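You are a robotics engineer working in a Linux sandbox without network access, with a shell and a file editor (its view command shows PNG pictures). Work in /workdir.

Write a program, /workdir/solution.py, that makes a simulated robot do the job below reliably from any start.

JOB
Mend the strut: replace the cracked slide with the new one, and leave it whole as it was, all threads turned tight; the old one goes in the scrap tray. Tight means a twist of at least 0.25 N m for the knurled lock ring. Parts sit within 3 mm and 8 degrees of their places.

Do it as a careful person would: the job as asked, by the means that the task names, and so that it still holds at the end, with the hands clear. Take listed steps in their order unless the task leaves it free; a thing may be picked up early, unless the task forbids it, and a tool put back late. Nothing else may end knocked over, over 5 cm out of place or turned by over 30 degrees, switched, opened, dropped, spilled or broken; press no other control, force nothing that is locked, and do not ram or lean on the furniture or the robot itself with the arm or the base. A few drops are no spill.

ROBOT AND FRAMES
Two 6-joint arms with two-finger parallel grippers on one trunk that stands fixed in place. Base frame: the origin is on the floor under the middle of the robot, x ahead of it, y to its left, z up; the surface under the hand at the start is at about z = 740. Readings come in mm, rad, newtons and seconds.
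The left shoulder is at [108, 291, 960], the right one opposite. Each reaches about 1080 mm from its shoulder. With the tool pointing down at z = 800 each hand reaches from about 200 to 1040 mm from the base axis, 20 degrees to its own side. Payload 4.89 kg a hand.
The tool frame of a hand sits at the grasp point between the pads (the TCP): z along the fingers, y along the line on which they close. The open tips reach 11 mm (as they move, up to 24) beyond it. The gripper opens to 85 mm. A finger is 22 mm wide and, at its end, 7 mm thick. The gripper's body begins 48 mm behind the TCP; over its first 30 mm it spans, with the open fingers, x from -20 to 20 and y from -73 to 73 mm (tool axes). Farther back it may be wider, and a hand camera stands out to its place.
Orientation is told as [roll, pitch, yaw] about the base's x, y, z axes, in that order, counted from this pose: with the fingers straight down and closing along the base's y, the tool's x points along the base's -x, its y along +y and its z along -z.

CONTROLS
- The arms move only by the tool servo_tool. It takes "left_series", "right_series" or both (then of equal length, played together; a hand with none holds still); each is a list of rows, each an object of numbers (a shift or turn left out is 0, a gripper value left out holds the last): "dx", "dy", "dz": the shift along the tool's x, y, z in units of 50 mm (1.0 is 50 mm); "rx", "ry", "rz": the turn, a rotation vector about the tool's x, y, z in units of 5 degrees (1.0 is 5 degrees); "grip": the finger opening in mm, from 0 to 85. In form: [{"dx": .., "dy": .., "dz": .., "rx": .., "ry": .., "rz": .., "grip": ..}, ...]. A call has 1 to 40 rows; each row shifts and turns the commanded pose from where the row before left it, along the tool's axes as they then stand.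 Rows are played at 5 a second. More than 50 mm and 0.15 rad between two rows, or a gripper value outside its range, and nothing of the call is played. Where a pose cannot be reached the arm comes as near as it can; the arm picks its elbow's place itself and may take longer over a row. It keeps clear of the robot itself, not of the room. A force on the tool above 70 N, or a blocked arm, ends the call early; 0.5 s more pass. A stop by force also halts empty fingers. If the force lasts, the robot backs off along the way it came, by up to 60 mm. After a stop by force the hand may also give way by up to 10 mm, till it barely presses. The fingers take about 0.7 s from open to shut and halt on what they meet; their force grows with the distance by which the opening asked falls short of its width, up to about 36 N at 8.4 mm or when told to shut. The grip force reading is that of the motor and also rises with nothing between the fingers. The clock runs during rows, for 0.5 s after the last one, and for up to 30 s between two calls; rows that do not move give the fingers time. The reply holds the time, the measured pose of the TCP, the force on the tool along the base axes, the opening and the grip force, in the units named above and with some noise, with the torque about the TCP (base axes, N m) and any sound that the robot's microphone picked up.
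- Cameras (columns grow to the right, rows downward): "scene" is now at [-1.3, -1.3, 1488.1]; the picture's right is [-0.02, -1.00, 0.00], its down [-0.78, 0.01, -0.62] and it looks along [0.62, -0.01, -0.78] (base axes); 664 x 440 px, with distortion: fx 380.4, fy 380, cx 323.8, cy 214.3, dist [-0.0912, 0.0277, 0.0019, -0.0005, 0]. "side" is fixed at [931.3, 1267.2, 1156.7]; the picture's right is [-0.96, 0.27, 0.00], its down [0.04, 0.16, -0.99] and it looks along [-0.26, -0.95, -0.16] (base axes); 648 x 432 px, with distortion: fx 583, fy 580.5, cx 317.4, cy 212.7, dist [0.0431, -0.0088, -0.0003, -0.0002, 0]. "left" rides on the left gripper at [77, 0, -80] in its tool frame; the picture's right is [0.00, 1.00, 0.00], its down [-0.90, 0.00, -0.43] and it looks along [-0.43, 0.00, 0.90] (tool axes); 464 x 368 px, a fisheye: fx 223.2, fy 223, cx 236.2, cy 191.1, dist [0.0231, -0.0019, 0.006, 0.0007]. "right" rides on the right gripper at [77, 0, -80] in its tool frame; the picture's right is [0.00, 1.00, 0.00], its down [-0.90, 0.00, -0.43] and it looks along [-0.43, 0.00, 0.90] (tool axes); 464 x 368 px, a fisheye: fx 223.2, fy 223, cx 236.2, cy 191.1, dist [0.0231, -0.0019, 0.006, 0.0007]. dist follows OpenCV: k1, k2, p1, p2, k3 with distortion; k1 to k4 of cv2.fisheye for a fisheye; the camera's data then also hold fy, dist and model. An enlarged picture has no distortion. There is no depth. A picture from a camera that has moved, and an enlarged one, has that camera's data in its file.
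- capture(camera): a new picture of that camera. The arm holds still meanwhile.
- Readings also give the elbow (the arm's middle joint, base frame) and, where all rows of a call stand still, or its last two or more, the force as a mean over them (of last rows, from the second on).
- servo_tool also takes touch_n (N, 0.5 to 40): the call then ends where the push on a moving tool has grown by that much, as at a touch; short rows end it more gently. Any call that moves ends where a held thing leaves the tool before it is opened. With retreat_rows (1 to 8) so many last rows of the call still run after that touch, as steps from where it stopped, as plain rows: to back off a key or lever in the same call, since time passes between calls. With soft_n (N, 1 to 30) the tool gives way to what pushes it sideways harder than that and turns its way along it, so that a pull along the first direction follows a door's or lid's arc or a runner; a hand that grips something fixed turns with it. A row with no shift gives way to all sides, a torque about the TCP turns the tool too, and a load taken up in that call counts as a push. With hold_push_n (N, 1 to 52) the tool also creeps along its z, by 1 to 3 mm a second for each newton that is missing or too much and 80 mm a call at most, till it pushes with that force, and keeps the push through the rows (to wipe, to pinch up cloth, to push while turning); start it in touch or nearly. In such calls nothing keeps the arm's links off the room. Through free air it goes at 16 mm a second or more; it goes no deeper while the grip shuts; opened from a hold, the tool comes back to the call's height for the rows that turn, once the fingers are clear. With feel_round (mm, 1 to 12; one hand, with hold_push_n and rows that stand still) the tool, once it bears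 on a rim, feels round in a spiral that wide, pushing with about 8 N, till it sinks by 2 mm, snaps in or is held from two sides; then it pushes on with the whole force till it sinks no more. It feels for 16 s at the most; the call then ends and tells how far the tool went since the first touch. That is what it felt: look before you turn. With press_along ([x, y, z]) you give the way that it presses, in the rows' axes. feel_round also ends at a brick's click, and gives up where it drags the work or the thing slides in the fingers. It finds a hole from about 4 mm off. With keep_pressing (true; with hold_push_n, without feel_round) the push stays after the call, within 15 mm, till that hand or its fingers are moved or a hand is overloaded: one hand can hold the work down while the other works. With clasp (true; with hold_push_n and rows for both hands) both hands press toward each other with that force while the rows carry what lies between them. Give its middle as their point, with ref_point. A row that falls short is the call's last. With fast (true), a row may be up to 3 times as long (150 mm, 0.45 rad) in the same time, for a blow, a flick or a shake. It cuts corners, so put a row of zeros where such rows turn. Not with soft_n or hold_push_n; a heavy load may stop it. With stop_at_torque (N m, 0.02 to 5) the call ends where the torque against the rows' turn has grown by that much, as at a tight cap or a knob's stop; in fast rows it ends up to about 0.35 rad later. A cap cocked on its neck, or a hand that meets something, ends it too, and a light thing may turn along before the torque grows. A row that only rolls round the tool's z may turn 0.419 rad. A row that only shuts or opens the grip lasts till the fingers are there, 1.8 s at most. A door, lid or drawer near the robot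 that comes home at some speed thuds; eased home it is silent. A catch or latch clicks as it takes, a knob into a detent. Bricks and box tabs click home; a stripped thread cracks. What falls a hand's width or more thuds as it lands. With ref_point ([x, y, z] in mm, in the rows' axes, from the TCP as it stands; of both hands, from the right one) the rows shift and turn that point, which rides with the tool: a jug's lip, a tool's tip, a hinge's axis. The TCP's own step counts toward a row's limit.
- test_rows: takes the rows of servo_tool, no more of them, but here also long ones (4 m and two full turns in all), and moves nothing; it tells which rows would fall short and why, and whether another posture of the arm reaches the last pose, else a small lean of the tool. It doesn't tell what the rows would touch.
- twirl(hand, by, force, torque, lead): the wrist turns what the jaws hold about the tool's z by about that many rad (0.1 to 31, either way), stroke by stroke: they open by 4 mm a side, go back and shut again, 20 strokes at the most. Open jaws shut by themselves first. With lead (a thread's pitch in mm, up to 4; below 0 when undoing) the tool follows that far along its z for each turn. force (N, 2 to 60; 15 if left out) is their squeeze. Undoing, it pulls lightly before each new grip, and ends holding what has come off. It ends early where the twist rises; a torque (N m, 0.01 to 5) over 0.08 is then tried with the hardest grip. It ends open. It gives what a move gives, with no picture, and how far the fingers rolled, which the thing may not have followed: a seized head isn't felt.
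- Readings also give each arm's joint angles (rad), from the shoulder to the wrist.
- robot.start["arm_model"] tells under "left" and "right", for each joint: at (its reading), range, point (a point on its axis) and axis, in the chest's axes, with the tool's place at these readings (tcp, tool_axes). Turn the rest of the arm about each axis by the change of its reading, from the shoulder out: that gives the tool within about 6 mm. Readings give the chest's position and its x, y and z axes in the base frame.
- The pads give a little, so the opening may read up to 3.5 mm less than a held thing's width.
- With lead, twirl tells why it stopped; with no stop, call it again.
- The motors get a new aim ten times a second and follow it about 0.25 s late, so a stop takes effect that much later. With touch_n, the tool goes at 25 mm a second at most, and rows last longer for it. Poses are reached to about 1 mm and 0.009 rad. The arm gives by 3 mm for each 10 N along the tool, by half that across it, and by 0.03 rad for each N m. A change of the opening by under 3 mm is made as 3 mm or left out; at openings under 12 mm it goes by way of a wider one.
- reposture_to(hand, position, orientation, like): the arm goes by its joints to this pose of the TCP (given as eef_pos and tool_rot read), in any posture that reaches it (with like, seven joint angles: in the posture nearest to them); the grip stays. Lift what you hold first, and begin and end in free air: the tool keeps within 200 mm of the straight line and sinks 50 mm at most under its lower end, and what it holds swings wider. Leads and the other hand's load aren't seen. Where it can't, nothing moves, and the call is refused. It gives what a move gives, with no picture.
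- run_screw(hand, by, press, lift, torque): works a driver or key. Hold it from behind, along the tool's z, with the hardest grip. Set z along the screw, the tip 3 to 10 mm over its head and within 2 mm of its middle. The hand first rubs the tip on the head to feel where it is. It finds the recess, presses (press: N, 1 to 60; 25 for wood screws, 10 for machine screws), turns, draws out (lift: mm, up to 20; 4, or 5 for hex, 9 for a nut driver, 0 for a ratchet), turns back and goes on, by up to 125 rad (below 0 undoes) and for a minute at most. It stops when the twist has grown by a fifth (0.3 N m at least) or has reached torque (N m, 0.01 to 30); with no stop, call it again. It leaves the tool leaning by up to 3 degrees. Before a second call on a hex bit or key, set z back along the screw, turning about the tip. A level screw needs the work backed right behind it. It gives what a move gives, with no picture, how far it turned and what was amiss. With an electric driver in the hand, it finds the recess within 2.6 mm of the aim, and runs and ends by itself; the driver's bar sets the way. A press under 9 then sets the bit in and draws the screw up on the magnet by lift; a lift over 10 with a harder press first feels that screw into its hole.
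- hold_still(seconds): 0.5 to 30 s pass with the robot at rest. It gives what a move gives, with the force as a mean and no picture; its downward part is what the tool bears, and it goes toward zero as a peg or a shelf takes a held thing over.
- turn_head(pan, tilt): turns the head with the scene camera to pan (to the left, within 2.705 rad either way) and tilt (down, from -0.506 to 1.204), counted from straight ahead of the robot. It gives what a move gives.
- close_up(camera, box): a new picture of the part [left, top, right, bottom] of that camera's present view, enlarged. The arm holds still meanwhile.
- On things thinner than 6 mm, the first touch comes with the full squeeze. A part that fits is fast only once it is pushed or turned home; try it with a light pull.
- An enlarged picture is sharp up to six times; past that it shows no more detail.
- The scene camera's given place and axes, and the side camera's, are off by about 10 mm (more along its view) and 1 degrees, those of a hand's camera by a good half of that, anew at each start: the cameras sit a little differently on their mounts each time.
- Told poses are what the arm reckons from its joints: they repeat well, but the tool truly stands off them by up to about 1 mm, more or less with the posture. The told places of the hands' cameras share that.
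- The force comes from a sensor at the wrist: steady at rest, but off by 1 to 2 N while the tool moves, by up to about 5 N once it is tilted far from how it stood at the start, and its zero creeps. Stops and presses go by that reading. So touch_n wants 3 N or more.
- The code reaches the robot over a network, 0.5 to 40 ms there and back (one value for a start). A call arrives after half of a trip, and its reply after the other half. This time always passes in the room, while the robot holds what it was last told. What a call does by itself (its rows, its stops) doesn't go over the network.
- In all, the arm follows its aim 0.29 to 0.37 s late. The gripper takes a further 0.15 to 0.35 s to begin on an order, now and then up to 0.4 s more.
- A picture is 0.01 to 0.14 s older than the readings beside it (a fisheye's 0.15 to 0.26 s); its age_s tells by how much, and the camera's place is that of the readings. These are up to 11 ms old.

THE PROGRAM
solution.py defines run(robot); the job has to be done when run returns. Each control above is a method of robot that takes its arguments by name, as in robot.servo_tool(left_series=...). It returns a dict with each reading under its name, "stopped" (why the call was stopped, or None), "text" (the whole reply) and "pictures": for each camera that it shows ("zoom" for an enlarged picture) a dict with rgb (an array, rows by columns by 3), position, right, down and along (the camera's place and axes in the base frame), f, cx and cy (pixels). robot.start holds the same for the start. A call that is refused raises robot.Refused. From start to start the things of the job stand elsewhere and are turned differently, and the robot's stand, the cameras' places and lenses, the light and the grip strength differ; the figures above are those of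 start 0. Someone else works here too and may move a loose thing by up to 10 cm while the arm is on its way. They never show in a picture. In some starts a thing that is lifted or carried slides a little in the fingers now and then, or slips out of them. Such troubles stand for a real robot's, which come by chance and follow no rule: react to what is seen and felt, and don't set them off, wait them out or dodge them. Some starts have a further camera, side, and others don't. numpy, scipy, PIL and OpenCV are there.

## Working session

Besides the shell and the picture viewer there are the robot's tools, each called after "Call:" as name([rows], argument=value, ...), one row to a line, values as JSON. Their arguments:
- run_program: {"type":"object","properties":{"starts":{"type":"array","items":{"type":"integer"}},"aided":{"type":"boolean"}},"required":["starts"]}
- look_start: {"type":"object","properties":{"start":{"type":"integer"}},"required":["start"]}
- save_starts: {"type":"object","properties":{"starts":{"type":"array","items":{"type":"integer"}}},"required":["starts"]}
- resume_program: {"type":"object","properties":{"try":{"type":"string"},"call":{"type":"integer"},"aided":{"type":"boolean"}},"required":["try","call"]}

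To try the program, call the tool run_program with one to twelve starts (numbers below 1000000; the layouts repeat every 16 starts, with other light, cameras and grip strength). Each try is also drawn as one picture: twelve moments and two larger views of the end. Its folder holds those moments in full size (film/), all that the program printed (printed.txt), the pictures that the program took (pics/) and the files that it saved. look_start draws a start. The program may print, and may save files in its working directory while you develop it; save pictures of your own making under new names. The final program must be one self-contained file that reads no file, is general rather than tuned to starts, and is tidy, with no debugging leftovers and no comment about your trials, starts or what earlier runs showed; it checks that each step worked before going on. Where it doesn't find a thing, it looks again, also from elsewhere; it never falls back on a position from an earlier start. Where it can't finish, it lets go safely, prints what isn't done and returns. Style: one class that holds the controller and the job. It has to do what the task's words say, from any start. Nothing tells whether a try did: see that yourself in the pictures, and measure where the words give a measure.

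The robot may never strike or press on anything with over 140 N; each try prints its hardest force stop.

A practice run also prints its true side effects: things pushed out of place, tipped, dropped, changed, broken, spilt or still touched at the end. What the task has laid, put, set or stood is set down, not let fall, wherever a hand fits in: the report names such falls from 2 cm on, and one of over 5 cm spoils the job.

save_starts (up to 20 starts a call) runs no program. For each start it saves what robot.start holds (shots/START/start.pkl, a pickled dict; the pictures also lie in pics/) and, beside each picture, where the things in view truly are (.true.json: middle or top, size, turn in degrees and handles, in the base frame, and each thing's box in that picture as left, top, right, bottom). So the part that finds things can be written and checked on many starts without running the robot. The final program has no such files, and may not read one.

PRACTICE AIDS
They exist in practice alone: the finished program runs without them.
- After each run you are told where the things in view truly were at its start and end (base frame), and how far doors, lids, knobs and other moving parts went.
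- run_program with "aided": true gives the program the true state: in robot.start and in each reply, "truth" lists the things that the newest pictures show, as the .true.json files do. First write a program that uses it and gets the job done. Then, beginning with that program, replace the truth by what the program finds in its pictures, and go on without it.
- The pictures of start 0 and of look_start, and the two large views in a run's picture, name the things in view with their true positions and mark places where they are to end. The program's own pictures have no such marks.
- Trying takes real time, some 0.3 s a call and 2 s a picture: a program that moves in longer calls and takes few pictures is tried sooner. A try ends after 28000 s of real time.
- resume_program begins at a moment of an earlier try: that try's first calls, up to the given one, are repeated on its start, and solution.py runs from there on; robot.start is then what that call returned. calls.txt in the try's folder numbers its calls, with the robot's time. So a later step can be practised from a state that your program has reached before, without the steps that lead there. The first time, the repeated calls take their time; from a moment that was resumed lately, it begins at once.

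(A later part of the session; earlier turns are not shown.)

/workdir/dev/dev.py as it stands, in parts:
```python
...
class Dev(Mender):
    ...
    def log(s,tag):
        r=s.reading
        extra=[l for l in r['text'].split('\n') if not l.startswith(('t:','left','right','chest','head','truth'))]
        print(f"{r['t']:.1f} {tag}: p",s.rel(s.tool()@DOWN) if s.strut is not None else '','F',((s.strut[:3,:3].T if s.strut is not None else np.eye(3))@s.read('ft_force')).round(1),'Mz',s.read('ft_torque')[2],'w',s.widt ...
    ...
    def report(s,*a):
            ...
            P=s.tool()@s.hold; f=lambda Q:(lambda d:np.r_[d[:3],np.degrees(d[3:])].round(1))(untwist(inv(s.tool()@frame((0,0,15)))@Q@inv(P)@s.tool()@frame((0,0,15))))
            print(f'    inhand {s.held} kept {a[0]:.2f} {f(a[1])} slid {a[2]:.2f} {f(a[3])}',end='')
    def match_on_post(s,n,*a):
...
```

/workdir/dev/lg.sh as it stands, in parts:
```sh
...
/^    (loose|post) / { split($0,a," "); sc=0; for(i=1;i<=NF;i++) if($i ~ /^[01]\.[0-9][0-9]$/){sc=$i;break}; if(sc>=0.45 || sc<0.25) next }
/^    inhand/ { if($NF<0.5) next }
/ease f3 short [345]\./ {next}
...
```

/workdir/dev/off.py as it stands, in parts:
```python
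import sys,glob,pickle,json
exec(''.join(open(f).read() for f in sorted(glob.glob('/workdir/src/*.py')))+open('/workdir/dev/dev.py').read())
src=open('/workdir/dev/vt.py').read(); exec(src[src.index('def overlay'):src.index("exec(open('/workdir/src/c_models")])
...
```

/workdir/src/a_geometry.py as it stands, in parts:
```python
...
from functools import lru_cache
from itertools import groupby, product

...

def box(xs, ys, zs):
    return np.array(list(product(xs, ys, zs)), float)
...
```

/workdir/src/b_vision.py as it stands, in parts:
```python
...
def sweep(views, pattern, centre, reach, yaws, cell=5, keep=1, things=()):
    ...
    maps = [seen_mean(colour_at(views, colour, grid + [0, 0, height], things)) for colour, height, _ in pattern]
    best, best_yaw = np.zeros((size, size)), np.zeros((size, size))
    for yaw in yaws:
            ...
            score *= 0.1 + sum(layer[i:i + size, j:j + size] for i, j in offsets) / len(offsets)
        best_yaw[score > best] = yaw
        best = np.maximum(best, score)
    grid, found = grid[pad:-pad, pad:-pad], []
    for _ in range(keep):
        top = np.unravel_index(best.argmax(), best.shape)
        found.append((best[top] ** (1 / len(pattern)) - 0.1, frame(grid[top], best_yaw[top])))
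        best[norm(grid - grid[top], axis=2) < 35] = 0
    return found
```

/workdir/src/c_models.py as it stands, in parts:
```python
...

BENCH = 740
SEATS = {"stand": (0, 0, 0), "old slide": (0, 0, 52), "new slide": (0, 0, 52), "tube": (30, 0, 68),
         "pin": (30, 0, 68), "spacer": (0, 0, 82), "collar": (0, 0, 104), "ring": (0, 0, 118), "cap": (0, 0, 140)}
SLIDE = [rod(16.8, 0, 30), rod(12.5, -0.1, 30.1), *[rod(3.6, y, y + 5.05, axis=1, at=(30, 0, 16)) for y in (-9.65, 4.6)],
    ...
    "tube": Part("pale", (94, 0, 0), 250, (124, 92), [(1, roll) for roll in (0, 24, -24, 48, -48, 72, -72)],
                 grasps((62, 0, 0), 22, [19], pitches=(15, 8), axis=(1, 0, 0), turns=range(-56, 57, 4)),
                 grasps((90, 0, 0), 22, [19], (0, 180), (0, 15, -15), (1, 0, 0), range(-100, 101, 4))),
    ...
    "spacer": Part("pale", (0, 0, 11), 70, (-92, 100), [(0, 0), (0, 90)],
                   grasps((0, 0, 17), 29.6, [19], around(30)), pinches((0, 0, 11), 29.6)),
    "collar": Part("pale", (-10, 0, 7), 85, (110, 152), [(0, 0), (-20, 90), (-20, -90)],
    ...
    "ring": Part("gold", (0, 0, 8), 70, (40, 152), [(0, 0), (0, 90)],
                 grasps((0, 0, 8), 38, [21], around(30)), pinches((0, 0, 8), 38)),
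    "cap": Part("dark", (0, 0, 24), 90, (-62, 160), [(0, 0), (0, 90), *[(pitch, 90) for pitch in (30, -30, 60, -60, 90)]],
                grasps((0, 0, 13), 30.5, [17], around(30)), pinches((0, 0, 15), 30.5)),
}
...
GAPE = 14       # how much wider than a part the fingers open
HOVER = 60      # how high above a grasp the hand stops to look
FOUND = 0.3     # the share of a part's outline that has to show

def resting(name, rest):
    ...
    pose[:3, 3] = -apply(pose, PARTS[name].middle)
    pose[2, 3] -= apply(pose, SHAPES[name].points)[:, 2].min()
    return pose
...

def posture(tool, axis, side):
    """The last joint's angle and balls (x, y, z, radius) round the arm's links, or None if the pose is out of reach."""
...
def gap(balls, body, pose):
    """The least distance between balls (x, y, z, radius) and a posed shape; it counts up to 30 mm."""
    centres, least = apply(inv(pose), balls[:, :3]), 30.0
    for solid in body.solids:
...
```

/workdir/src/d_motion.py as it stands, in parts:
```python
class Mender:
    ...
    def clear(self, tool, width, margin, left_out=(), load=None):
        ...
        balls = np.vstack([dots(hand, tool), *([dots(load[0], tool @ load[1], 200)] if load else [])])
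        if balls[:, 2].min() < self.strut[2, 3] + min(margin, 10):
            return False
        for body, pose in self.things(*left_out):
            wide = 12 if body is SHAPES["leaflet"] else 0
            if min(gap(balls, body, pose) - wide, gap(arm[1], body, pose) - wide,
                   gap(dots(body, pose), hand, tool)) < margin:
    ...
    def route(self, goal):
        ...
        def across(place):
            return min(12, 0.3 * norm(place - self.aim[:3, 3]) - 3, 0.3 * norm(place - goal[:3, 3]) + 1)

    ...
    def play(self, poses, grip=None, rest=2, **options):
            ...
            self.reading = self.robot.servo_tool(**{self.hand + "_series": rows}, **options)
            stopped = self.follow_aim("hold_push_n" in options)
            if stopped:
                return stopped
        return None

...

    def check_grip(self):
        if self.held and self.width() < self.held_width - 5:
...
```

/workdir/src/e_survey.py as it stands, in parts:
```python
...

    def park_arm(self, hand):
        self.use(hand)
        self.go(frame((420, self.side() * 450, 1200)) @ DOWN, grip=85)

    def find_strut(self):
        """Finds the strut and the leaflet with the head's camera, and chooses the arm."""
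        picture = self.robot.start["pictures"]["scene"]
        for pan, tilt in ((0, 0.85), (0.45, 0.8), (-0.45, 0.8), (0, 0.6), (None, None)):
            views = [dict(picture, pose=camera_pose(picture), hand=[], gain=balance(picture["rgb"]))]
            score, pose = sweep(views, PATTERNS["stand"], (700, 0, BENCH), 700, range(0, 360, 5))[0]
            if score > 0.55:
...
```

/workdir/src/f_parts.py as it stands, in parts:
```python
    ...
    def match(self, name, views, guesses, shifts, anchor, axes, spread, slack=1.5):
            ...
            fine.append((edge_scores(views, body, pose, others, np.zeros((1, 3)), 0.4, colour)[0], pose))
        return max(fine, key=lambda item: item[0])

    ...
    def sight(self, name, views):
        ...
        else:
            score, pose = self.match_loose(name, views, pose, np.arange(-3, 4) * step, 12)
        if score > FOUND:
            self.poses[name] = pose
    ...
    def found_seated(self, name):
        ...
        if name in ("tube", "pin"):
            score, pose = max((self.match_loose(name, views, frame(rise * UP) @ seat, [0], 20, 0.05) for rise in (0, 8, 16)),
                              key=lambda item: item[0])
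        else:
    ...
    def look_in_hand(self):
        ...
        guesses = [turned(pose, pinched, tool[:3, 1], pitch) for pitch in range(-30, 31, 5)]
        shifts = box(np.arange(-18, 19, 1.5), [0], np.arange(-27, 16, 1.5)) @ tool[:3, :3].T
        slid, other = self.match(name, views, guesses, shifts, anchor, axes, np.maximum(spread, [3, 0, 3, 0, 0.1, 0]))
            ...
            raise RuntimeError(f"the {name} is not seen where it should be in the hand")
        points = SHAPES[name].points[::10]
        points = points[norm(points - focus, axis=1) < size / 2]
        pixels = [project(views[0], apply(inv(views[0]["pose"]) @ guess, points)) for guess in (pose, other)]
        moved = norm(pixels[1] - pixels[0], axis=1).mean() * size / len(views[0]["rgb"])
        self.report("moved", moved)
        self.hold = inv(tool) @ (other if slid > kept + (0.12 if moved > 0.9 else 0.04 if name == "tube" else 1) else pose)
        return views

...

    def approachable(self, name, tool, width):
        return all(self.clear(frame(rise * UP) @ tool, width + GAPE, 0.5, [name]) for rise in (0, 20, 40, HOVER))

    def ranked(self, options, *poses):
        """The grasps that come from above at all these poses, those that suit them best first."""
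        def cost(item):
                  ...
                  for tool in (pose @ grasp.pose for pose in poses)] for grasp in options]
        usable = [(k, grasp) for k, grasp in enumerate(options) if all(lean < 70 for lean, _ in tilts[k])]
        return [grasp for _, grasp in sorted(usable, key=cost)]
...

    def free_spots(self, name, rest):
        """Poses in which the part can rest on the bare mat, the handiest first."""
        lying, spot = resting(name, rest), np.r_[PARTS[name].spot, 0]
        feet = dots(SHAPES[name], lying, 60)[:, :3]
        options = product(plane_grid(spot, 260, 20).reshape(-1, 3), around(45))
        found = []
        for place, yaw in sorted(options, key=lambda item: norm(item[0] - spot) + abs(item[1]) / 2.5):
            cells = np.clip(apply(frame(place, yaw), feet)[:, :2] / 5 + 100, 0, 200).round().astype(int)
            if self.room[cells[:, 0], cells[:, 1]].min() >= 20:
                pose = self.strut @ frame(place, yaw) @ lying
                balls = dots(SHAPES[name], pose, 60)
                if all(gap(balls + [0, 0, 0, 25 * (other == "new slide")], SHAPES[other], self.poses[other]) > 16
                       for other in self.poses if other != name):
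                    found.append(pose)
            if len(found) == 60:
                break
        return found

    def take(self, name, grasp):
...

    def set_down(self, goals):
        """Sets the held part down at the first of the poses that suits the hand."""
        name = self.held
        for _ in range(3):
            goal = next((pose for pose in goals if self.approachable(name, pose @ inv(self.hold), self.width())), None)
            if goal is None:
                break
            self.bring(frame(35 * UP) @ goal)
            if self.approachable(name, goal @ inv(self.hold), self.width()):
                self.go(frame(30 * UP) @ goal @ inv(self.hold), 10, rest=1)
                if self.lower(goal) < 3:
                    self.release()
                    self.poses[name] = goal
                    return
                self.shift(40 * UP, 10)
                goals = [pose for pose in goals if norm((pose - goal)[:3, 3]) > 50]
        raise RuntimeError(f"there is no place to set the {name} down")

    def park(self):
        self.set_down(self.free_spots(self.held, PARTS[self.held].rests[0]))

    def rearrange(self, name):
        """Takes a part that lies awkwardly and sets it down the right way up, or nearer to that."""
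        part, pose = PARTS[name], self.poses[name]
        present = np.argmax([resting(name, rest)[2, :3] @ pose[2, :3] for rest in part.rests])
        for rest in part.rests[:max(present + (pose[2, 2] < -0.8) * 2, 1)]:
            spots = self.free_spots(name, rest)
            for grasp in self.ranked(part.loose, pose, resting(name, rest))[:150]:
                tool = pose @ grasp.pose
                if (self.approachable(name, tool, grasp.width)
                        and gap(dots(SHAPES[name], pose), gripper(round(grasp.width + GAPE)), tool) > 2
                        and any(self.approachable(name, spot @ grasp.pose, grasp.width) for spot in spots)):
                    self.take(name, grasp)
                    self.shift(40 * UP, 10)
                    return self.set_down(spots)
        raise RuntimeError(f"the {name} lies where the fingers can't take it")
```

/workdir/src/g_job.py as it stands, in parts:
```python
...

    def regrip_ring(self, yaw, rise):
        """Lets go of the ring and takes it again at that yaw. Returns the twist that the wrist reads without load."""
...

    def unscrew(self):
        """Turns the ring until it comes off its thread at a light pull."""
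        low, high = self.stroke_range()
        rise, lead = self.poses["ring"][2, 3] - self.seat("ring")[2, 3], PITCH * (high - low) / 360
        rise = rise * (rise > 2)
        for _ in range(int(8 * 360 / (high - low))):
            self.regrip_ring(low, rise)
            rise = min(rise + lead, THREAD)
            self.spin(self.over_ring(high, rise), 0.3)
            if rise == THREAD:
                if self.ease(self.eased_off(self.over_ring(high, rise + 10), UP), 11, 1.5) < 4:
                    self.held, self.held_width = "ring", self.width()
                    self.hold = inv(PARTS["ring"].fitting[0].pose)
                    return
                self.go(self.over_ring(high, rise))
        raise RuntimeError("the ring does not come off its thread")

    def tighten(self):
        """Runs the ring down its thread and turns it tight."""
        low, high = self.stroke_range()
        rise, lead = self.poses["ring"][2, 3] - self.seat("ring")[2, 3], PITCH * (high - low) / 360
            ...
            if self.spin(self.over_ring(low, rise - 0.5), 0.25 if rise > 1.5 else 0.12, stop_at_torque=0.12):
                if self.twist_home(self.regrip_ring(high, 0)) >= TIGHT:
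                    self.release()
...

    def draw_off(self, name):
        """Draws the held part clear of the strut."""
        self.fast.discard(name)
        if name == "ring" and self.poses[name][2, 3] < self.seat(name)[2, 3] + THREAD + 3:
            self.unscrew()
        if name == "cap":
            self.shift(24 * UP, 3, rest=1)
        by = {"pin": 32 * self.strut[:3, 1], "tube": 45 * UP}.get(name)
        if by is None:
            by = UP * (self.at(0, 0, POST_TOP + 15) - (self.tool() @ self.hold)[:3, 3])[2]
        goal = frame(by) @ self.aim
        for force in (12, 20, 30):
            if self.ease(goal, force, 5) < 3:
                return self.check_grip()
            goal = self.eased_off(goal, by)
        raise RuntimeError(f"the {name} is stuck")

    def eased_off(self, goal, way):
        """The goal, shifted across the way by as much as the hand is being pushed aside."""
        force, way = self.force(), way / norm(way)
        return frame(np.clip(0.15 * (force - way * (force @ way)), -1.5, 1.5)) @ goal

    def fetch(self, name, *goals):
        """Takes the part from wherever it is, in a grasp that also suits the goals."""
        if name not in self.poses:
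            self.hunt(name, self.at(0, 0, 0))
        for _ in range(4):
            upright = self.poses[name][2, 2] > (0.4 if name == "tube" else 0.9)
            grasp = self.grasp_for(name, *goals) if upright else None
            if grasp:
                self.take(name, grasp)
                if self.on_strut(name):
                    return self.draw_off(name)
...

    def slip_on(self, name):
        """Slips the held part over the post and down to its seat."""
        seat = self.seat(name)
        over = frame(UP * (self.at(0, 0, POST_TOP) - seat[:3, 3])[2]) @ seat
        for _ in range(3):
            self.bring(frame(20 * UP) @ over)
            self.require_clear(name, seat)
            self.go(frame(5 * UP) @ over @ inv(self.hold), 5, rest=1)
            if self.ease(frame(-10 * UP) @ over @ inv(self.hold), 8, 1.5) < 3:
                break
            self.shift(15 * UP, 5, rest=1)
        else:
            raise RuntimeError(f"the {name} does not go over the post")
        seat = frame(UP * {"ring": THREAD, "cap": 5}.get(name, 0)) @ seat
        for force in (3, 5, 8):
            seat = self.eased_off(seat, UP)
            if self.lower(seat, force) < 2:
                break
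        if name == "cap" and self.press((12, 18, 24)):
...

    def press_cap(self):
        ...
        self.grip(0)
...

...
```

View /workdir/view/a.png

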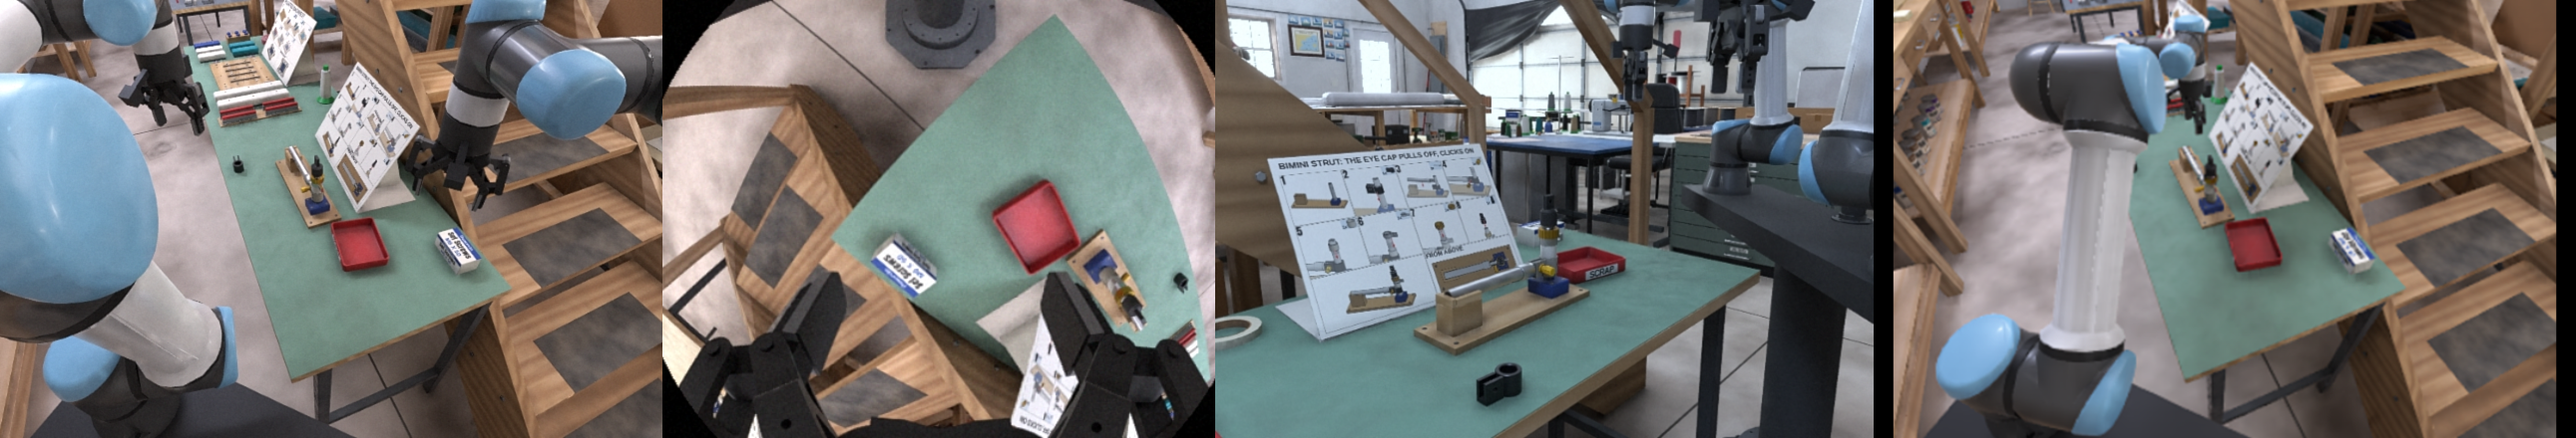

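```bash
cd /workdir
cat > /tmp/e.py <<'EOF'
import sys; sys.path.insert(0,'dev')
from sub import *
# --- arms stay on this side of the bench
redef('park_arm','''
    def park_arm(self, hand):
        """Draws an arm back and aside, as far as it stays on the robot's side of the bench."""
        self.use(hand)
        for y in range(275 if self.strut is None else 450, 150, -25):
            place = (345, self.side() * y, 1250)
            if self.strut is None or apply(inv(self.strut), place)[1] > FAR_EDGE + 150:
                break
        self.go(frame(place) @ DOWN, grip=85, touch_n=None)
'''.replace(", touch_n=None",""))
sub('''BENCH = 740
''','''BENCH = 740
FAR_EDGE = -340  # of the bench, in the strut's frame; the arms stay on this side of it
''')
sub('''        if balls[:, 2].min() < self.strut[2, 3] + min(margin, 10):
            return False
''','''        if balls[:, 2].min() < self.strut[2, 3] + min(margin, 10):
            return False
        if (apply(inv(self.strut), arm[1][:, :3])[:, 1] - arm[1][:, 3]).min() < FAR_EDGE:
            return False
''')
sub('''            return min(12, 0.3 * norm''','''            return min(20 if load else 12, 0.3 * norm''')
# --- feeding
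redef('eased_off','')
sub('''    def check_grip(self):''','''    def eased_off(self, goal, way):
        """The goal, shifted across the way by as much as the hand is being pushed aside."""
        force, way = self.force(), way / norm(way)
        return frame(np.clip(0.15 * (force - way * (force @ way)), -1.5, 1.5)) @ goal

    def feed(self, by, forces, step, slack):
        """Shifts the hand with these forces in turn, yielding sideways. Returns whether it got within slack of the end."""
        goal = frame(by) @ self.aim
        for force in forces:
            if self.ease(goal, force, step) < slack:
                return True
            goal = self.eased_off(goal, by)
        return False

    def check_grip(self):''')
sub('''            stopped = self.follow_aim("hold_push_n" in options)
''','''            stopped = self.follow_aim("hold_push_n" in options)
            if "snap" in self.reading["text"]:
                self.fast.add("cap")
''')
redef('draw_off','''
    def draw_off(self, name):
        """Draws the held part clear of the strut."""
        self.fast.discard(name)
        if name == "ring" and self.poses[name][2, 3] < self.seat(name)[2, 3] + THREAD + 3:
            self.unscrew()
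        if name == "cap":
            self.shift(12 * UP, 2, rest=1)
        clear = {"pin": (0, 32, 0), "tube": (0, 0, 40)}.get(name, (0, 0, POST_TOP + 18 - SEATS[name][2]))
        by = apply(self.seat(name), clear) - (self.tool() @ self.hold)[:3, 3]
        way = self.strut[:3, 1] if name == "pin" else UP
        if by @ way > 3 and not self.feed(way * (by @ way), (12, 20, 30, 40), 5, 3):
            raise RuntimeError(f"the {name} is stuck")
        self.check_grip()
''')
redef('slip_on','''
    def slip_on(self, name):
        """Slips the held part over the post and down to its seat."""
        seat = frame(UP * UNFAST.get(name, 0)) @ self.seat(name)
        over = frame(UP * (self.at(0, 0, POST_TOP) - seat[:3, 3])[2]) @ seat
        for _ in range(3):
            self.bring(frame(20 * UP) @ over)
            self.require_clear(name, seat)
            self.go(frame(5 * UP) @ over @ inv(self.hold), 5, rest=1)
            if self.feed(-15 * UP, (7, 7) if name == "new slide" else (8, 13, 18), 1.5, 3):
                home = (seat @ inv(self.hold))[2, 3]
                if self.feed(UP * min(home + 6 - self.aim[2, 3], -1), (6, 8, 8, 10), 5, 3):
                    self.feed(UP * (home - 4 - self.aim[2, 3]), (3, 5, 8), 1, 6)
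                    return self.release()
            self.poses[name] = over @ frame((0, 0, 10))
            self.draw_off(name)
        raise RuntimeError(f"the {name} does not go down the post")
''')
redef('press','')
redef('press_cap','''
    def press_cap(self):
        """Presses on the cap with the shut fingertips, ever harder till it snaps home."""
        top = self.seat("cap") @ frame((0, 0, 54 + finger_reach(0)))
        tools = [top @ frame(yaw=yaw) @ DOWN for yaw in around(30)]
        tool = next((tool for tool in tools if self.clear(tool, 0, 2, ["cap"])), tools[0])
        self.travel(frame(30 * UP) @ tool)
        self.grip(0)
        self.force_zero = self.read("ft_force")
        self.ease(tool, 4, 2)
        for force in (15, 22, 30, 40, 51):
            if "cap" not in self.fast and self.tool()[2, 3] > tool[2, 3] - 6:
                self.play([], rest=5, hold_push_n=force)
        self.shift(UP * (tool[2, 3] + 40 - self.aim[2, 3]), 5)
        self.grip(44)
''')
sub('''            left = np.inf
            for force in (7, 10, 10, 10, 10):
                before, left = left, self.ease(goal, force, 1.5)
                if left < 3.5:
                    return self.release()
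                if left > before - 1:
                    break
                goal = self.eased_off(goal, way)
''','''            if self.feed(29 * way, (7, 10, 10, 10), 1.5, 3.5):
                return self.release()
''')
# --- ring: same grip height in all strokes
redef('unscrew','''
    def unscrew(self):
        """Turns the ring until it comes off its thread at a light pull."""
        low, high = self.stroke_range()
        rise, lead = self.poses["ring"][2, 3] - self.seat("ring")[2, 3], PITCH * (high - low) / 360
        rise = rise * (rise > 2)
        for _ in range(int(8 * 360 / (high - low))):
            self.regrip_ring(low)
            gain = min(lead, max(THREAD - rise, 0))
            self.spin(self.over_ring(high, gain), 0.3)
            rise += gain
            if gain < lead:
                if self.ease(self.eased_off(self.over_ring(high, gain + 10), UP), 11, 1.5) < 4:
                    self.held, self.held_width = "ring", self.width()
                    self.hold = inv(self.over_ring(0, gain)) @ frame(self.at(*SEATS["ring"]) + rise * UP)
                    self.poses["ring"] = self.tool() @ self.hold
                    return
                self.go(self.over_ring(high, gain))
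        raise RuntimeError("the ring does not come off its thread")
''')
sub('''    def regrip_ring(self, yaw, rise):''','''    def regrip_ring(self, yaw, rise=0):''')
sub('''self.twist_home(self.regrip_ring(high, 0))''','''self.twist_home(self.regrip_ring(high))''')
# --- setting down
redef('free_spots','''
    def free_spots(self, name, rest):
        """Yields poses in which the part can rest on the bare mat and keeps no other from being taken, the handiest first."""
        lying, spot = resting(name, rest), np.r_[PARTS[name].spot, 0]
        feet = dots(SHAPES[name], lying, 60)[:, :3]
        obstacles = [(body, pose, 16) for body, pose in self.things(name)]
        for other in set(MENDED) & set(self.poses) - {name}:
            grasp = None if self.on_strut(other) else self.grasp_for(other, self.seat(other))
            if grasp:
                obstacles.append((gripper(round(grasp.width + GAPE)), self.poses[other] @ grasp.pose, 8))
        options = product(plane_grid(spot, 440, 20).reshape(-1, 3), around(45))
        for place, yaw in sorted(options, key=lambda o: norm(o[0] - spot) + abs(o[1]) / 2.5 + 2 * max(o[0][1] - 160, 0)):
            cells = np.clip(apply(frame(place, yaw), feet)[:, :2] / 5 + 100, 0, 200).round().astype(int)
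            if self.room[cells[:, 0], cells[:, 1]].min() >= 20:
                pose = self.strut @ frame(place, yaw) @ lying
                if all(gap(dots(SHAPES[name], pose, 60), body, where) > margin for body, where, margin in obstacles):
                    yield pose
''')
redef('set_down','''
    def set_down(self, goals):
        """Sets the held part down at the first of the poses that suits the hand and proves to be free."""
        name, taken = self.held, []

        def tool_for(goal):
            tool = placing(name, goal, self.hold, self.width())
            return tool if self.approachable(name, tool, self.width()) else None

        for goal in goals:
            if len(taken) == 4:
                break
            for slack in (3, 8):
                if any(norm((goal - other)[:3, 3]) < 50 for other in taken) or tool_for(goal) is None:
                    break
                self.bring(frame(35 * UP) @ tool_for(goal) @ self.hold)
                tool = tool_for(goal)
                if tool is not None:
                    self.go(frame(30 * UP) @ tool, 10, rest=1)
                    if self.lower(tool @ self.hold) < slack:
                        self.release()
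                        self.poses[name] = goal
                        return
                    self.go(frame(40 * UP) @ tool, 10)
            else:
                taken.append(goal)
        raise RuntimeError(f"there is no place to set the {name} down")
''')
sub('''def posture(tool, axis, side):''','''def placing(name, goal, hold, width):
    """The hand's pose for setting a part down at the goal: leaning no further than it may, and off the ground."""
    tool = goal @ inv(hold)
    lean, _ = lean_and_spin(tool)
    if np.degrees(norm(lean)) > LEAN:
        tool = turned(tool, apply(goal, PARTS[name].middle), lean / norm(lean), LEAN - np.degrees(norm(lean)))
    ground, part, hand = (lowest(*thing) for thing in
                          ((SHAPES[name], goal), (SHAPES[name], tool @ hold), (gripper(round(width)), tool)))
    return frame((ground - min(part, hand - 0.8)) * UP) @ tool


def lowest(body, pose):
    return min(apply(pose, solid.corners)[:, 2].min() for solid in body.solids)


def posture(tool, axis, side):''')
sub('''HOVER = 60 ''','''LEAN = 38       # how far the hand may lean when it sets a part down
HOVER = 60 ''')
sub('''    pose[2, 3] -= apply(pose, SHAPES[name].points)[:, 2].min()''','''    pose[2, 3] -= lowest(SHAPES[name], pose)''')
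redef('approachable','''
    def approachable(self, name, tool, width):
        return (lowest(gripper(round(width)), tool) > self.strut[2, 3] + 0.3
                and all(self.clear(frame(rise * UP) @ tool, width + GAPE, 0.5, [name]) for rise in (0, 20, 40, HOVER)))
''')
redef('rearrange','''
    def rearrange(self, name):
        """Takes a part that lies awkwardly and sets it down the right way up, or nearer to that."""
        part, pose = PARTS[name], self.poses[name]
        present = np.argmax([resting(name, rest)[2, :3] @ pose[2, :3] for rest in part.rests])
        for rest in part.rests[:present + 1]:
            spots = list(islice(self.free_spots(name, rest), 80))
            for grasp in self.ranked(part.loose, pose, resting(name, rest)):
                tool, hold = pose @ grasp.pose, inv(grasp.pose)
                if (self.approachable(name, tool, grasp.width)
                        and gap(dots(SHAPES[name], pose), gripper(round(grasp.width + GAPE)), tool) > 2
                        and any(self.approachable(name, placing(name, spot, hold, grasp.width), grasp.width) for spot in spots)):
                    self.take(name, grasp)
                    self.shift(35 * UP, 10)
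                    return self.set_down(spots)
        raise RuntimeError(f"the {name} lies where the fingers can't take it")
''')
sub('from itertools import groupby, product','from itertools import groupby, islice, product')
sub('''        usable = [(k, grasp) for k, grasp in enumerate(options) if all(lean < 70 for lean, _ in tilts[k])]''',
'''        usable = [(k, grasp) for k, grasp in enumerate(options) if all(lean < LEAN + 27 for lean, _ in tilts[k])]''')
# --- in hand
sub('''np.arange(-27, 16, 1.5)''','''np.arange(-27, 22, 1.5)''')
sub('''        points = SHAPES[name].points[::10]
        points = points[norm(points - focus, axis=1) < size / 2]
        pixels = [project(views[0], apply(inv(views[0]["pose"]) @ guess, points)) for guess in (pose, other)]
        moved = norm(pixels[1] - pixels[0], axis=1).mean() * size / len(views[0]["rgb"])
        self.report("moved", moved)
        self.hold = inv(tool) @ (other if slid > kept + (0.12 if moved > 0.9 else 0.04 if name == "tube" else 1) else pose)
''','''        hold = inv(tool) @ (other if slid > kept + (0.04 if name == "tube" else 0.07) else pose)
        if name == "pin":
            hold = hold @ frame(pitch=np.degrees(untwist(inv(hold) @ self.hold)[4]))
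        elif name != "tube":
            hold[1, 3] -= apply(hold, anchor)[1]
        self.hold = hold
''')
redef('bring','''
    def stage(self, tool):
        """Where a part that the hand holds over the post gets down to the mat by the shortest way; or None."""
        height = lowest(SHAPES[self.held], tool @ self.hold) - self.strut[2, 3]
        for reach, bearing in product((65, 85, 105), BEARINGS) if height > 120 else ():
            aside = (self.strut @ frame(yaw=bearing))[:3, 0] * reach
            column = [frame(aside - drop * UP) @ tool for drop in np.linspace(height - 42, 0, 8)]
            if all(self.clear(pose, self.width(), 7, load=(SHAPES[self.held], self.hold)) for pose in column):
                return column[0]
        return None

    def bring(self, pose):
        """Carries the held part to a pose, keeping it low, and measures how it sits in the hand. Returns that picture."""
        goal = pose @ inv(self.hold)
        stages = [self.stage(self.aim), self.stage(goal)] if norm((goal - self.aim)[:2, 3]) > 80 else []
        for stop in [*[stage for stage in stages if stage is not None], goal]:
            self.travel(stop)
            self.check_grip()
        views = self.look_in_hand()
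        self.force_zero = self.read("ft_force")
        return views
''')
sub('''FOUND = 0.3 ''','''BEARINGS = (180, 155, 130, 105)  # from the post, for carrying parts up and down beside it
FOUND = 0.3 ''')
# --- deeper grasps
sub('''grasps((62, 0, 0), 22, [19], pitches=(15, 8)''','''grasps((62, 0, 0), 22, (15.5, 19), pitches=(15, 8)''')
sub('''grasps((0, 0, 17), 29.6, [19], around(30))''','''grasps((0, 0, 16), 29.6, [18.5], around(30))''')
sub('''grasps((0, 0, 8), 38, [21], around(30))''','''grasps((0, 0, 8), 38, [16.5], around(30))''')
sub('''grasps((0, 0, 13), 30.5, [17], around(30))''','''grasps((0, 0, 13), 30.5, [13], around(30))''')
# --- sight: also try the seat
sub('''            score, pose = self.match_loose(name, views, pose, np.arange(-3, 4) * step, 12)
''','''            guesses = [pose, self.seat(name)] if self.on_strut(name) else [pose]
            score, pose = best(self.match_loose(name, views, guess, np.arange(-3, 4) * step, 12) for guess in guesses)
''')
sub('''        return max(fine, key=lambda item: item[0])''','''        return best(fine)''')
sub('''            score, pose = max((self.match_loose(name, views, frame(rise * UP) @ seat, [0], 20, 0.05) for rise in (0, 8, 16)),
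                              key=lambda item: item[0])''','''            score, pose = best(self.match_loose(name, views, frame(rise * UP) @ seat, [0], 20, 0.05) for rise in (0, 8, 16))''')
sub('''def box(xs, ys, zs):''','''def best(matches):
    """The (score, pose) with the highest score."""
    return max(matches, key=lambda match: match[0])


def box(xs, ys, zs):''')
sub('''    best, best_yaw = np.zeros((size, size)), np.zeros((size, size))''','''    scores, best_yaw = np.zeros((size, size)), np.zeros((size, size))''')
sub('''        best_yaw[score > best] = yaw
        best = np.maximum(best, score)''','''        best_yaw[score > scores] = yaw
        scores = np.maximum(scores, score)''')
sub('''        top = np.unravel_index(best.argmax(), best.shape)
        found.append((best[top] ** (1 / len(pattern)) - 0.1, frame(grid[top], best_yaw[top])))
        best[norm(grid - grid[top], axis=2) < 35] = 0''','''        top = np.unravel_index(scores.argmax(), scores.shape)
        found.append((scores[top] ** (1 / len(pattern)) - 0.1, frame(grid[top], best_yaw[top])))
        scores[norm(grid - grid[top], axis=2) < 35] = 0''')
EOF
python3 /tmp/e.py; python3 - <<'EOF'
s=open('/workdir/dev/dev.py').read()
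s=s.replace("""slid {a[2]:.2f} {f(a[3])}',end='')""","""slid {a[2]:.2f} {f(a[3])} d {a[2]-a[0]:.2f}')""")
s=s.replace("if not l.startswith(('t:','left','right','chest','head','truth'))","if not l.startswith(('t:','left','right','chest','head','truth','stops so'))")
open('/workdir/dev/dev.py','w').write(s)
EOF
sed -i 's/if($NF<0.5) next/if($NF<0.05 \&\& $4>0.45 || $NF<0.05 \&\& $5>0.45) next/' dev/lg.sh
python3 - <<'EOF'
import json,glob
print(json.load(open('/workdir/shots/3/pics/000_scene.true.json')) if 0 else open('/workdir/shots/3/pics/000_scene.true.json').read()[:700])
EOF
grep -n "take\b\|def take" src/f_parts.py | head -3; python3 dev/resume.py 023_start3 "install spacer"
```

```text
{"time_s": 0.0, "things": [{"name": "new slide", "centre": [1048.0, -461.0, 755.0], "size": [61.0, 32.0, 30.0], "yaw": 9.0, "tilt": 0, "foot_top_z": [740.0, 770.0], "box": [289, 149, 301, 161]}, {"name": "brace tube", "centre": [754.0, -395.0, 808.0], "size": [212.0, 28.0, 28.0], "yaw": -180.0, "tilt": 0, "foot_top_z": [794.0, 822.0], "box": [296, 169, 322, 201]}, {"name": "brace pin", "centre": [660.0, -384.0, 808.0], "size": [15.0, 15.0, 51.0], "yaw": -180.0, "tilt": 93, "foot_top_z": [799.0, 817.0], "box": [313, 200, 321, 207]}, {"name": "spacer sleeve", "centre": [630.0, -395.0, 833.0], "size": [30.0, 29.0, 22.0], "yaw": -180.0, "tilt": 0, "foot_top_z": [822.0, 844.0], "box": [322, 200, 
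208:    def take(self, name, grasp):
316:                    self.take(name, grasp)
319:        raise RuntimeError(f"the {name} lies where the fingers can't take it")
477.3 ['266 477.3 s servo_tool', '267 477.3 s close_up']
```

```bash
cd /workdir; cat > dev/x5.py <<'EOF'
def run(robot):
    m=Dev(robot); m.restore(BLOB)
    def get(n):
        for _ in range(4):
            try:
                m.tag='get '+n; m.fetch(n,m.seat(n)); return True
            except RuntimeError as e:
                print('  !',n,e)
                if "can't" in str(e) and _>0: return False
                try: m.recover()
                except RuntimeError as e: print('  !!',e)
        return False
    def f():
        names=list(NAMES); t0=m.reading['t']
        for k,(b,off) in enumerate(TRIALS):
            if not names or m.reading['t']>t0+LIMIT: break
            n=names[k%len(names)]
            if not get(n): names.remove(n); print('GIVEUP',n); continue
            seat=m.seat(n); over=frame(UP*(m.at(0,0,POST_TOP+18)-seat[:3,3])[2])@seat
            try: m.bring(over)
            except RuntimeError as e: print('  ! bring',e); m.recover(); continue
            m.shift((m.strut@frame(yaw=b))[:3,0]*off); place=m.tool()[:3,3]
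            m.play([],grip=m.width()+20,rest=8); m.held=None; m.poses.pop(n); m.T.pop(TN[n],None)
            m.shift(60*UP); m.look_at(m.at(-60,30,0),450,m.heading()); robot.capture(camera='scene')
            t=m.T.get(TN[n]); p=apply(inv(m.strut),t['centre']).round() if t else None
            print(f"DROP {m.reading['t']:.0f} {n} bearing {b} off {off} ->",p,t and t['tilt'])
            if p is not None and p[2]<-30: names.remove(n); continue
            try: m.tag='hunt '+n; m.hunt(n,place); print('  found',m.rel(m.poses[n]),m.err(n,m.poses[n]))
            except RuntimeError as e: print('  ! hunt',e); names.remove(n)
            m.save()
    guarded(m,f)
EOF
cat > dev/cfg.py <<'EOF'
NAMES=['ring','spacer','collar','cap']; LIMIT=900
TRIALS=[(180,85),(155,85),(180,85),(130,85),(180,50),(180,35),(180,20),(180,50),(180,35),(180,20),(180,50),(180,35),(180,20),(180,50),(180,35),(180,20)]
EOF
./mk.sh dev/dev.py dev/state.py dev/cfg.py dev/x5.py; python3 -c "exec(open('solution.py').read())"
```

```text
(no output)
```

Call:
resume_program(try="023_start3", call=267, aided=true)

```text
start 3: the program ran to its end; ended at 1080 s after 379 calls; force stops 0; side effects: none; picture: runs/024_start3/film.png
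truly, at the start (base frame, mm): new slide middle [1048.0, -461.0, 755.0], turned 9.0 degrees; brace tube middle [754.0, -395.0, 808.0], turned -180.0 degrees; brace pin middle [660.0, -384.0, 808.0], turned -180.0 degrees; spacer sleeve middle [630.0, -395.0, 833.0], turned -180.0 degrees; strap collar middle [620.0, -395.0, 851.0], turned -180.0 degrees; knurled lock ring middle [630.0, -395.0, 866.0], turned -180.0 degrees; eye cap middle [630.0, -395.0, 907.0], turned -180.0 degrees; cracked slide middle [644.0, -395.0, 807.0], turned -180.0 degrees; scrap tray top [416.0, -394.0, 744.0], turned 163.0 degrees; set screw box middle [340.0, -670.0, 762.0], turned 177.0 degrees
truly, at the end (base frame, mm): new slide middle [644.0, -396.0, 807.0], turned 178.0 degrees; brace tube middle [754.0, -395.0, 808.0], turned -179.0 degrees; brace pin middle [660.0, -386.0, 807.0], turned -179.0 degrees; spacer sleeve middle [550.0, -389.0, 751.0], turned 8.0 degrees; strap collar middle [740.0, -242.0, 747.0], turned 180.0 degrees; knurled lock ring middle [670.0, -242.0, 748.0], turned -108.0 degrees; eye cap middle [568.0, -234.0, 767.0], turned 180.0 degrees; cracked slide middle [415.0, -392.0, 759.0], turned 180.0 degrees; scrap tray top [416.0, -394.0, 744.0], turned 163.0 degrees; scrap tray middle [416.0, -394.0, 755.0], turned 163.0 degrees; strut leaflet middle [722.0, -627.0, 873.0], turned -176.0 degrees
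```

```bash
cd /workdir; dev/lg.sh 024_start3 | head -70
```

```text
  ! bring there is no free way
492.1   RECOVER held ring: p [ 39.7 153.3  65.6] [-0.1  0.6 -0.2] F [-0.4 -0.2 -1.5] Mz -0.01 w 35.8 
528.8   play None: p [-77.9  36.1 215. ] [-0.1  0.1  0.1] F [-0.2 -0.1 -0.4] Mz 0.01 w 48.6 heard: thud
DROP 532 spacer bearing 155 off 85 -> [-82.  47.  13.] 90
  found [-93.3  42.9  13.3] [110.8   0.3  90.3] err [-0.8 -0.6 -0. ] 180 tilt 90
  ! bring there is no free way
574.2   RECOVER held collar: p [120.  152.3  66.8] [-0.3  0.3  0.5] F [-1.1 -0.1 -1. ] Mz -0.01 w 30.4 
  ! bring there is no free way
602.5   RECOVER held cap: p [-62.1 160.1  67.1] [0.7 0.1 0.2] F [-0.7 -0.3 -0.7] Mz -0.02 w 30.4 
  ! bring there is no free way
629.9   RECOVER held ring: p [ 41.  151.3  63.5] [0.2 0.6 0.3] F [-0.3 -0.1 -1.5] Mz 0.01 w 35.8 
697.5   play None: p [-35.1   0.3 214.4] [-0.2 -0.3  0.1] F [ 0.  -0.6 -0.4] Mz -0.01 w 49.6 heard: thud
DROP 701 spacer bearing 180 off 35 -> [-79.   5.  10.] 0
    loose spacer 0.40 [-271.5 -246.1   16.6] [-3.   0.2 90.9] err [-192.9 -262.5    6.1] 169 tilt 0
    loose spacer 0.39 [-273.1 -268.4   16.2] [177.   -0.1  89.1] err [-193.4 -262.8    6.1] -11 tilt 0
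  found [-271.5 -246.1   16.6] [-3.   0.2 90.9] err [-192.9 -262.5    6.1] 169 tilt 0
  ! bring there is no free way
743.6   RECOVER held collar: p [120.1 152.7  66.4] [-0.5  0.3  0.4] F [-0.6  0.1 -1.4] Mz 0.0 w 30.4 
  ! bring there is no free way
771.9   RECOVER held cap: p [-62.  159.7  67.5] [0.1 0.1 0.2] F [-0.  -0.  -1.2] Mz 0.0 w 30.4 
  ! bring there is no free way
799.2   RECOVER held ring: p [ 39.6 152.   64.7] [0.1 0.1 0.2] F [-0.2 -0.3 -1.4] Mz 0.01 w 35.8 
    loose spacer 0.26 [-280.1 -246.9   16.6] [-8.   0.2 91.4] err [-202.5 -263.1    6. ] 164 tilt 0
    loose spacer 0.26 [-302.4 -246.4   13.4] [-2.9  0.  86.6] err [-223.8 -262.7    3.8] 169 tilt 0
    loose spacer 0.29 [-300.9 -267.    15. ] [-177.1    0.    91. ] err [-222.3 -261.4    4.5] -5 tilt 0
    loose spacer 0.28 [-258.   224.1   13.5] [178.   -0.1  90. ] err [-178.5  229.8    3.2] -10 tilt 0
    loose spacer 0.29 [-257.3  246.4   13.3] [-2.4  0.  90.6] err [-178.6  230.1    2.9] 170 tilt 0
    loose spacer 0.30 [-248.6  201.9   14.1] [-179.7   -0.    89. ] err [-169.5  207.5    4. ] -8 tilt 0
  ! spacer the spacer has moved
870.0   RECOVER held None: p [-274.5  195.9  154.8] [-90.1   0.1  -0.1] F [ 0.  -0.5 -0.6] Mz -0.01 w 43.5 
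    loose spacer 0.34 [-237.2  201.9   14.1] [179.6  -0.   88.9] err [-158.   207.6    4. ] -8 tilt 0
  ! spacer the spacer has moved
886.3   RECOVER held None: p [-246.2  226.1   88.8] [99.  40.4 13.2] F [-1.  -0.9  0.8] Mz 0.1 w 43.5 
    loose spacer 0.36 [-225.3  202.    14.1] [179.3  -0.   88.8] err [-146.   207.7    4. ] -9 tilt 0
  ! spacer the spacer has moved
896.2   RECOVER held None: p [-234.7  226.3   89.6] [98.2 40.  12.9] F [-0.8 -1.3  1. ] Mz 0.08 w 43.5 
    loose spacer 0.34 [-213.6  201.4   14. ] [-179.9   -0.    88.6] err [-134.5  207.     4. ] -8 tilt 0
  ! spacer the spacer has moved
906.0   RECOVER held None: p [-222.3  226.3   89.1] [98.2 40.  13.2] F [-1.3 -1.1  0.8] Mz 0.12 w 43.5 
GIVEUP spacer
  ! bring there is no free way
925.8   RECOVER held collar: p [121.1 152.1  65.7] [ 0.1  0.3 -0.3] F [-0.9 -0.8 -1.1] Mz 0.0 w 30.4 
  ! bring there is no free way
953.4   RECOVER held cap: p [-60.9 160.6  66.6] [-0.5 -0.2  0.2] F [-0.5 -0.5 -0.6] Mz 0.0 w 30.4 
  ! bring there is no free way
981.1   RECOVER held ring: p [ 40.1 152.1  65.3] [0.1 0.3 0.1] F [-1.1 -0.4 -1.4] Mz 0.0 w 35.8 
  ! bring there is no free way
1009.2   RECOVER held collar: p [120.4 151.9  66.6] [-0.5  0.3 -0. ] F [-0.8 -0.  -1.3] Mz -0.01 w 30.4 
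  ! bring there is no free way
1037.4   RECOVER held cap: p [-62.6 160.2  66.9] [ 0.6 -0.1  0.2] F [-0.8 -0.4 -0.9] Mz -0.01 w 30.4 
  ! bring there is no free way
1065.1   RECOVER held ring: p [ 41.5 151.2  64.7] [0.1 0.2 0.1] F [-0.6 -0.4 -1.8] Mz -0.01 w 35.8 
cpu 68.074920493 t 1079.9
```

```bash
cd /workdir; cat > dev/t11.py <<'EOF'
exec(open('dev/off.py').read())
class Sim(Mender):
    """planning only"""
    def __init__(s,run,step,k=0):
        S=pickle.load(open(f'/workdir/runs/{run}/states.pkl','rb')); d=dict([x for x in S if x['step']==step][k]); d.pop('t'); d.pop('step')
        s.held=None; s.hold=np.eye(4); s.fast=set(); s.__dict__.update(d); s.reading={'chest position':[0,0,960]}; s.w=85
    def width(s): return s.w
    def tool(s): return s.aim
    rel=Dev.rel
if __name__=='__main__' and len(sys.argv)==1:
    m=Sim('023_start3','install spacer')
    n='ring'; g=m.grasp_for(n,m.seat(n)); m.aim=frame(40*UP)@m.poses[n]@g.pose; m.held=n; m.hold=inv(g.pose); m.w=36
    goal=frame(UP*(POST_TOP+18-118))@m.seat(n)@g.pose
    st=m.stage(goal); print(m.rel(st@DOWN),m.rel(m.aim@DOWN))
    load=(SHAPES[n],m.hold)
    for dz in (0,30,60,100,150):
        print(dz,[m.clear(frame(dz*UP)@m.aim,36,mg,load=load) for mg in (-3,1,10,20)],[m.clear(frame(dz*UP)@st,36,mg,load=load) for mg in (-3,1,10,20)])
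    print(m.route(st) is None); m.aim=st; print(m.route(goal) is None)
    for mg in (1,5,10,15,20): print(mg,m.clear(goal,36,mg,load=load))
EOF
python3 dev/t11.py
```

```text
[-85.   -0.1  66.6] [ 0.  0. -0.] [ 40.  152.   64.6] [ 0.  0. -0.]
0 [True, True, True, False] [True, True, True, False]
30 [True, True, True, False] [True, True, True, False]
60 [True, True, True, False] [True, True, True, False]
100 [True, True, True, False] [True, True, True, False]
150 [True, True, True, False] [True, True, True, False]
True
True
1 True
5 True
10 True
15 True
20 False
```

```bash
cd /workdir; sed -i 's/it counts up to 30 mm/it counts up to 40 mm/; s/balls\[:, :3\]), 30.0/balls[:, :3]), 40.0/' src/c_models.py; cat > dev/t12.py <<'EOF'
exec(open('dev/off.py').read())
m=Off('024_start3'); idx=m.find('hunt spacer'); print(idx,[m.V[i].get('model','z')[0] for i in idx])
i=[k for k in idx if m.V[k].get('model')=='fisheye']; print(i)
EOF
python3 dev/t12.py; grep -A28 "DROP 701" runs/024_start3/log.txt | cut -c1-90 | awk 'NR%2==0'
```

```text
[7, 8, 9, 10, 11, 12, 29, 30, 31, 32, 33, 34] ['z', 'z', 'f', 'f', 'z', 'z', 'z', 'z', 'f', 'f', 'z', 'z']
[9, 10, 31, 32]
    post spacer 0.17 [ 0.   0.1 99.8] [ 0. -0. -0.] err [ 79.2  -5.3 100.5] 172 tilt 0
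    loose spacer 0.14 [-270.9 -281.4   -0.1] [-179.9    1.     1. ] err [-191.9 -286.6    
    loose spacer 0.39 [-273.1 -268.4   16.2] [177.   -0.1  89.1] err [-193.4 -262.8    6.1
    loose collar 0.66 [120.4 152.5   1. ] [-0.3  0.3  0.3] err [-1.6  0.   1.9] -0 tilt 0
743.6   RECOVER held collar: p [120.1 152.7  66.4] [-0.5  0.3  0.4] F [-0.6  0.1 -1.4] Mz 
755.4   ease f3 short 5.0: p [120.6 152.5  27. ] [ 0.1 -0.   0.1] F [-0.4 -0.8 -0.2] Mz 0.
  ! bring there is no free way
    inhand cap kept 0.65 [ 0.2 -0.5  0.8  0.  -0.3  0. ] slid 0.69 [-0.5 -0.5  1.5  0.1 -0
    loose ring 0.56 [ 39.6 152.1   0.4] [-0.   0.1  0.1] err [-1.1 -0.4  1.3] -72 tilt 0
799.2   RECOVER held ring: p [ 39.6 152.   64.7] [0.1 0.1 0.2] F [-0.2 -0.3 -1.4] Mz 0.01 
810.7   ease f3 short 4.6: p [ 40.7 152.   24.9] [0.1 0.1 0.1] F [-0.5 -0.9  0. ] Mz 0.02 
    loose spacer 0.16 [-301.3 -277.9   -1.9] [ 0.  -1.6  1.9] err [-222.5 -283.7   -1.2] 1
    loose spacer 0.26 [-302.4 -246.4   13.4] [-2.9  0.  86.6] err [-223.8 -262.7    3.8] 1
    loose spacer 0.05 [-256.5  238.8   -0.3] [0.1 0.1 0.3] err [-177.4  233.4    0.4] 172 
```

```bash
cd /workdir; cat > dev/t12.py <<'EOF'
exec(open('dev/off.py').read())
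m=Off('024_start3'); vs=m.load(31,32)
name='spacer'; known=[(UPRIGHTS,m.strut),*m.things('stand','tray')]
for s,p in sweep(vs,footprint(name),m.at(50,-30,0),520,range(0,180,30),4,8,known): print(round(s,2),m.rel(p))
ims=[]
for v in vs:
    ims+= [cv2.resize(v['rgb'],None,fx=2,fy=2), cv2.resize(np.dstack([colours(v)['pale']*255,colours(v)['mat']*200,unoccluded(v,known)*120]).astype(np.uint8),None,fx=2,fy=2)]
sheet(ims,'view/a.png',2)
EOF
python3 dev/t12.py
```

```text
0.78 [-241.8 -250.3    0.3] [90.1  0.   0. ]
0.77 [ 438.2 -221.6    0. ] [ 0.1  0.  -0. ]
0.75 [-426.1   85.5    0.1] [30.1  0.  -0. ]
0.74 [-425.9 -170.5    0.3] [30.1  0.  -0. ]
0.74 [-426.2  189.5   -0. ] [30.1  0.  -0. ]
0.74 [-426.2  141.5    0. ] [30.1  0.  -0. ]
0.74 [-426.1   41.5    0.1] [30.1  0.  -0. ]
0.74 [-426.   -58.5    0.2] [30.1  0.  -0. ]
```

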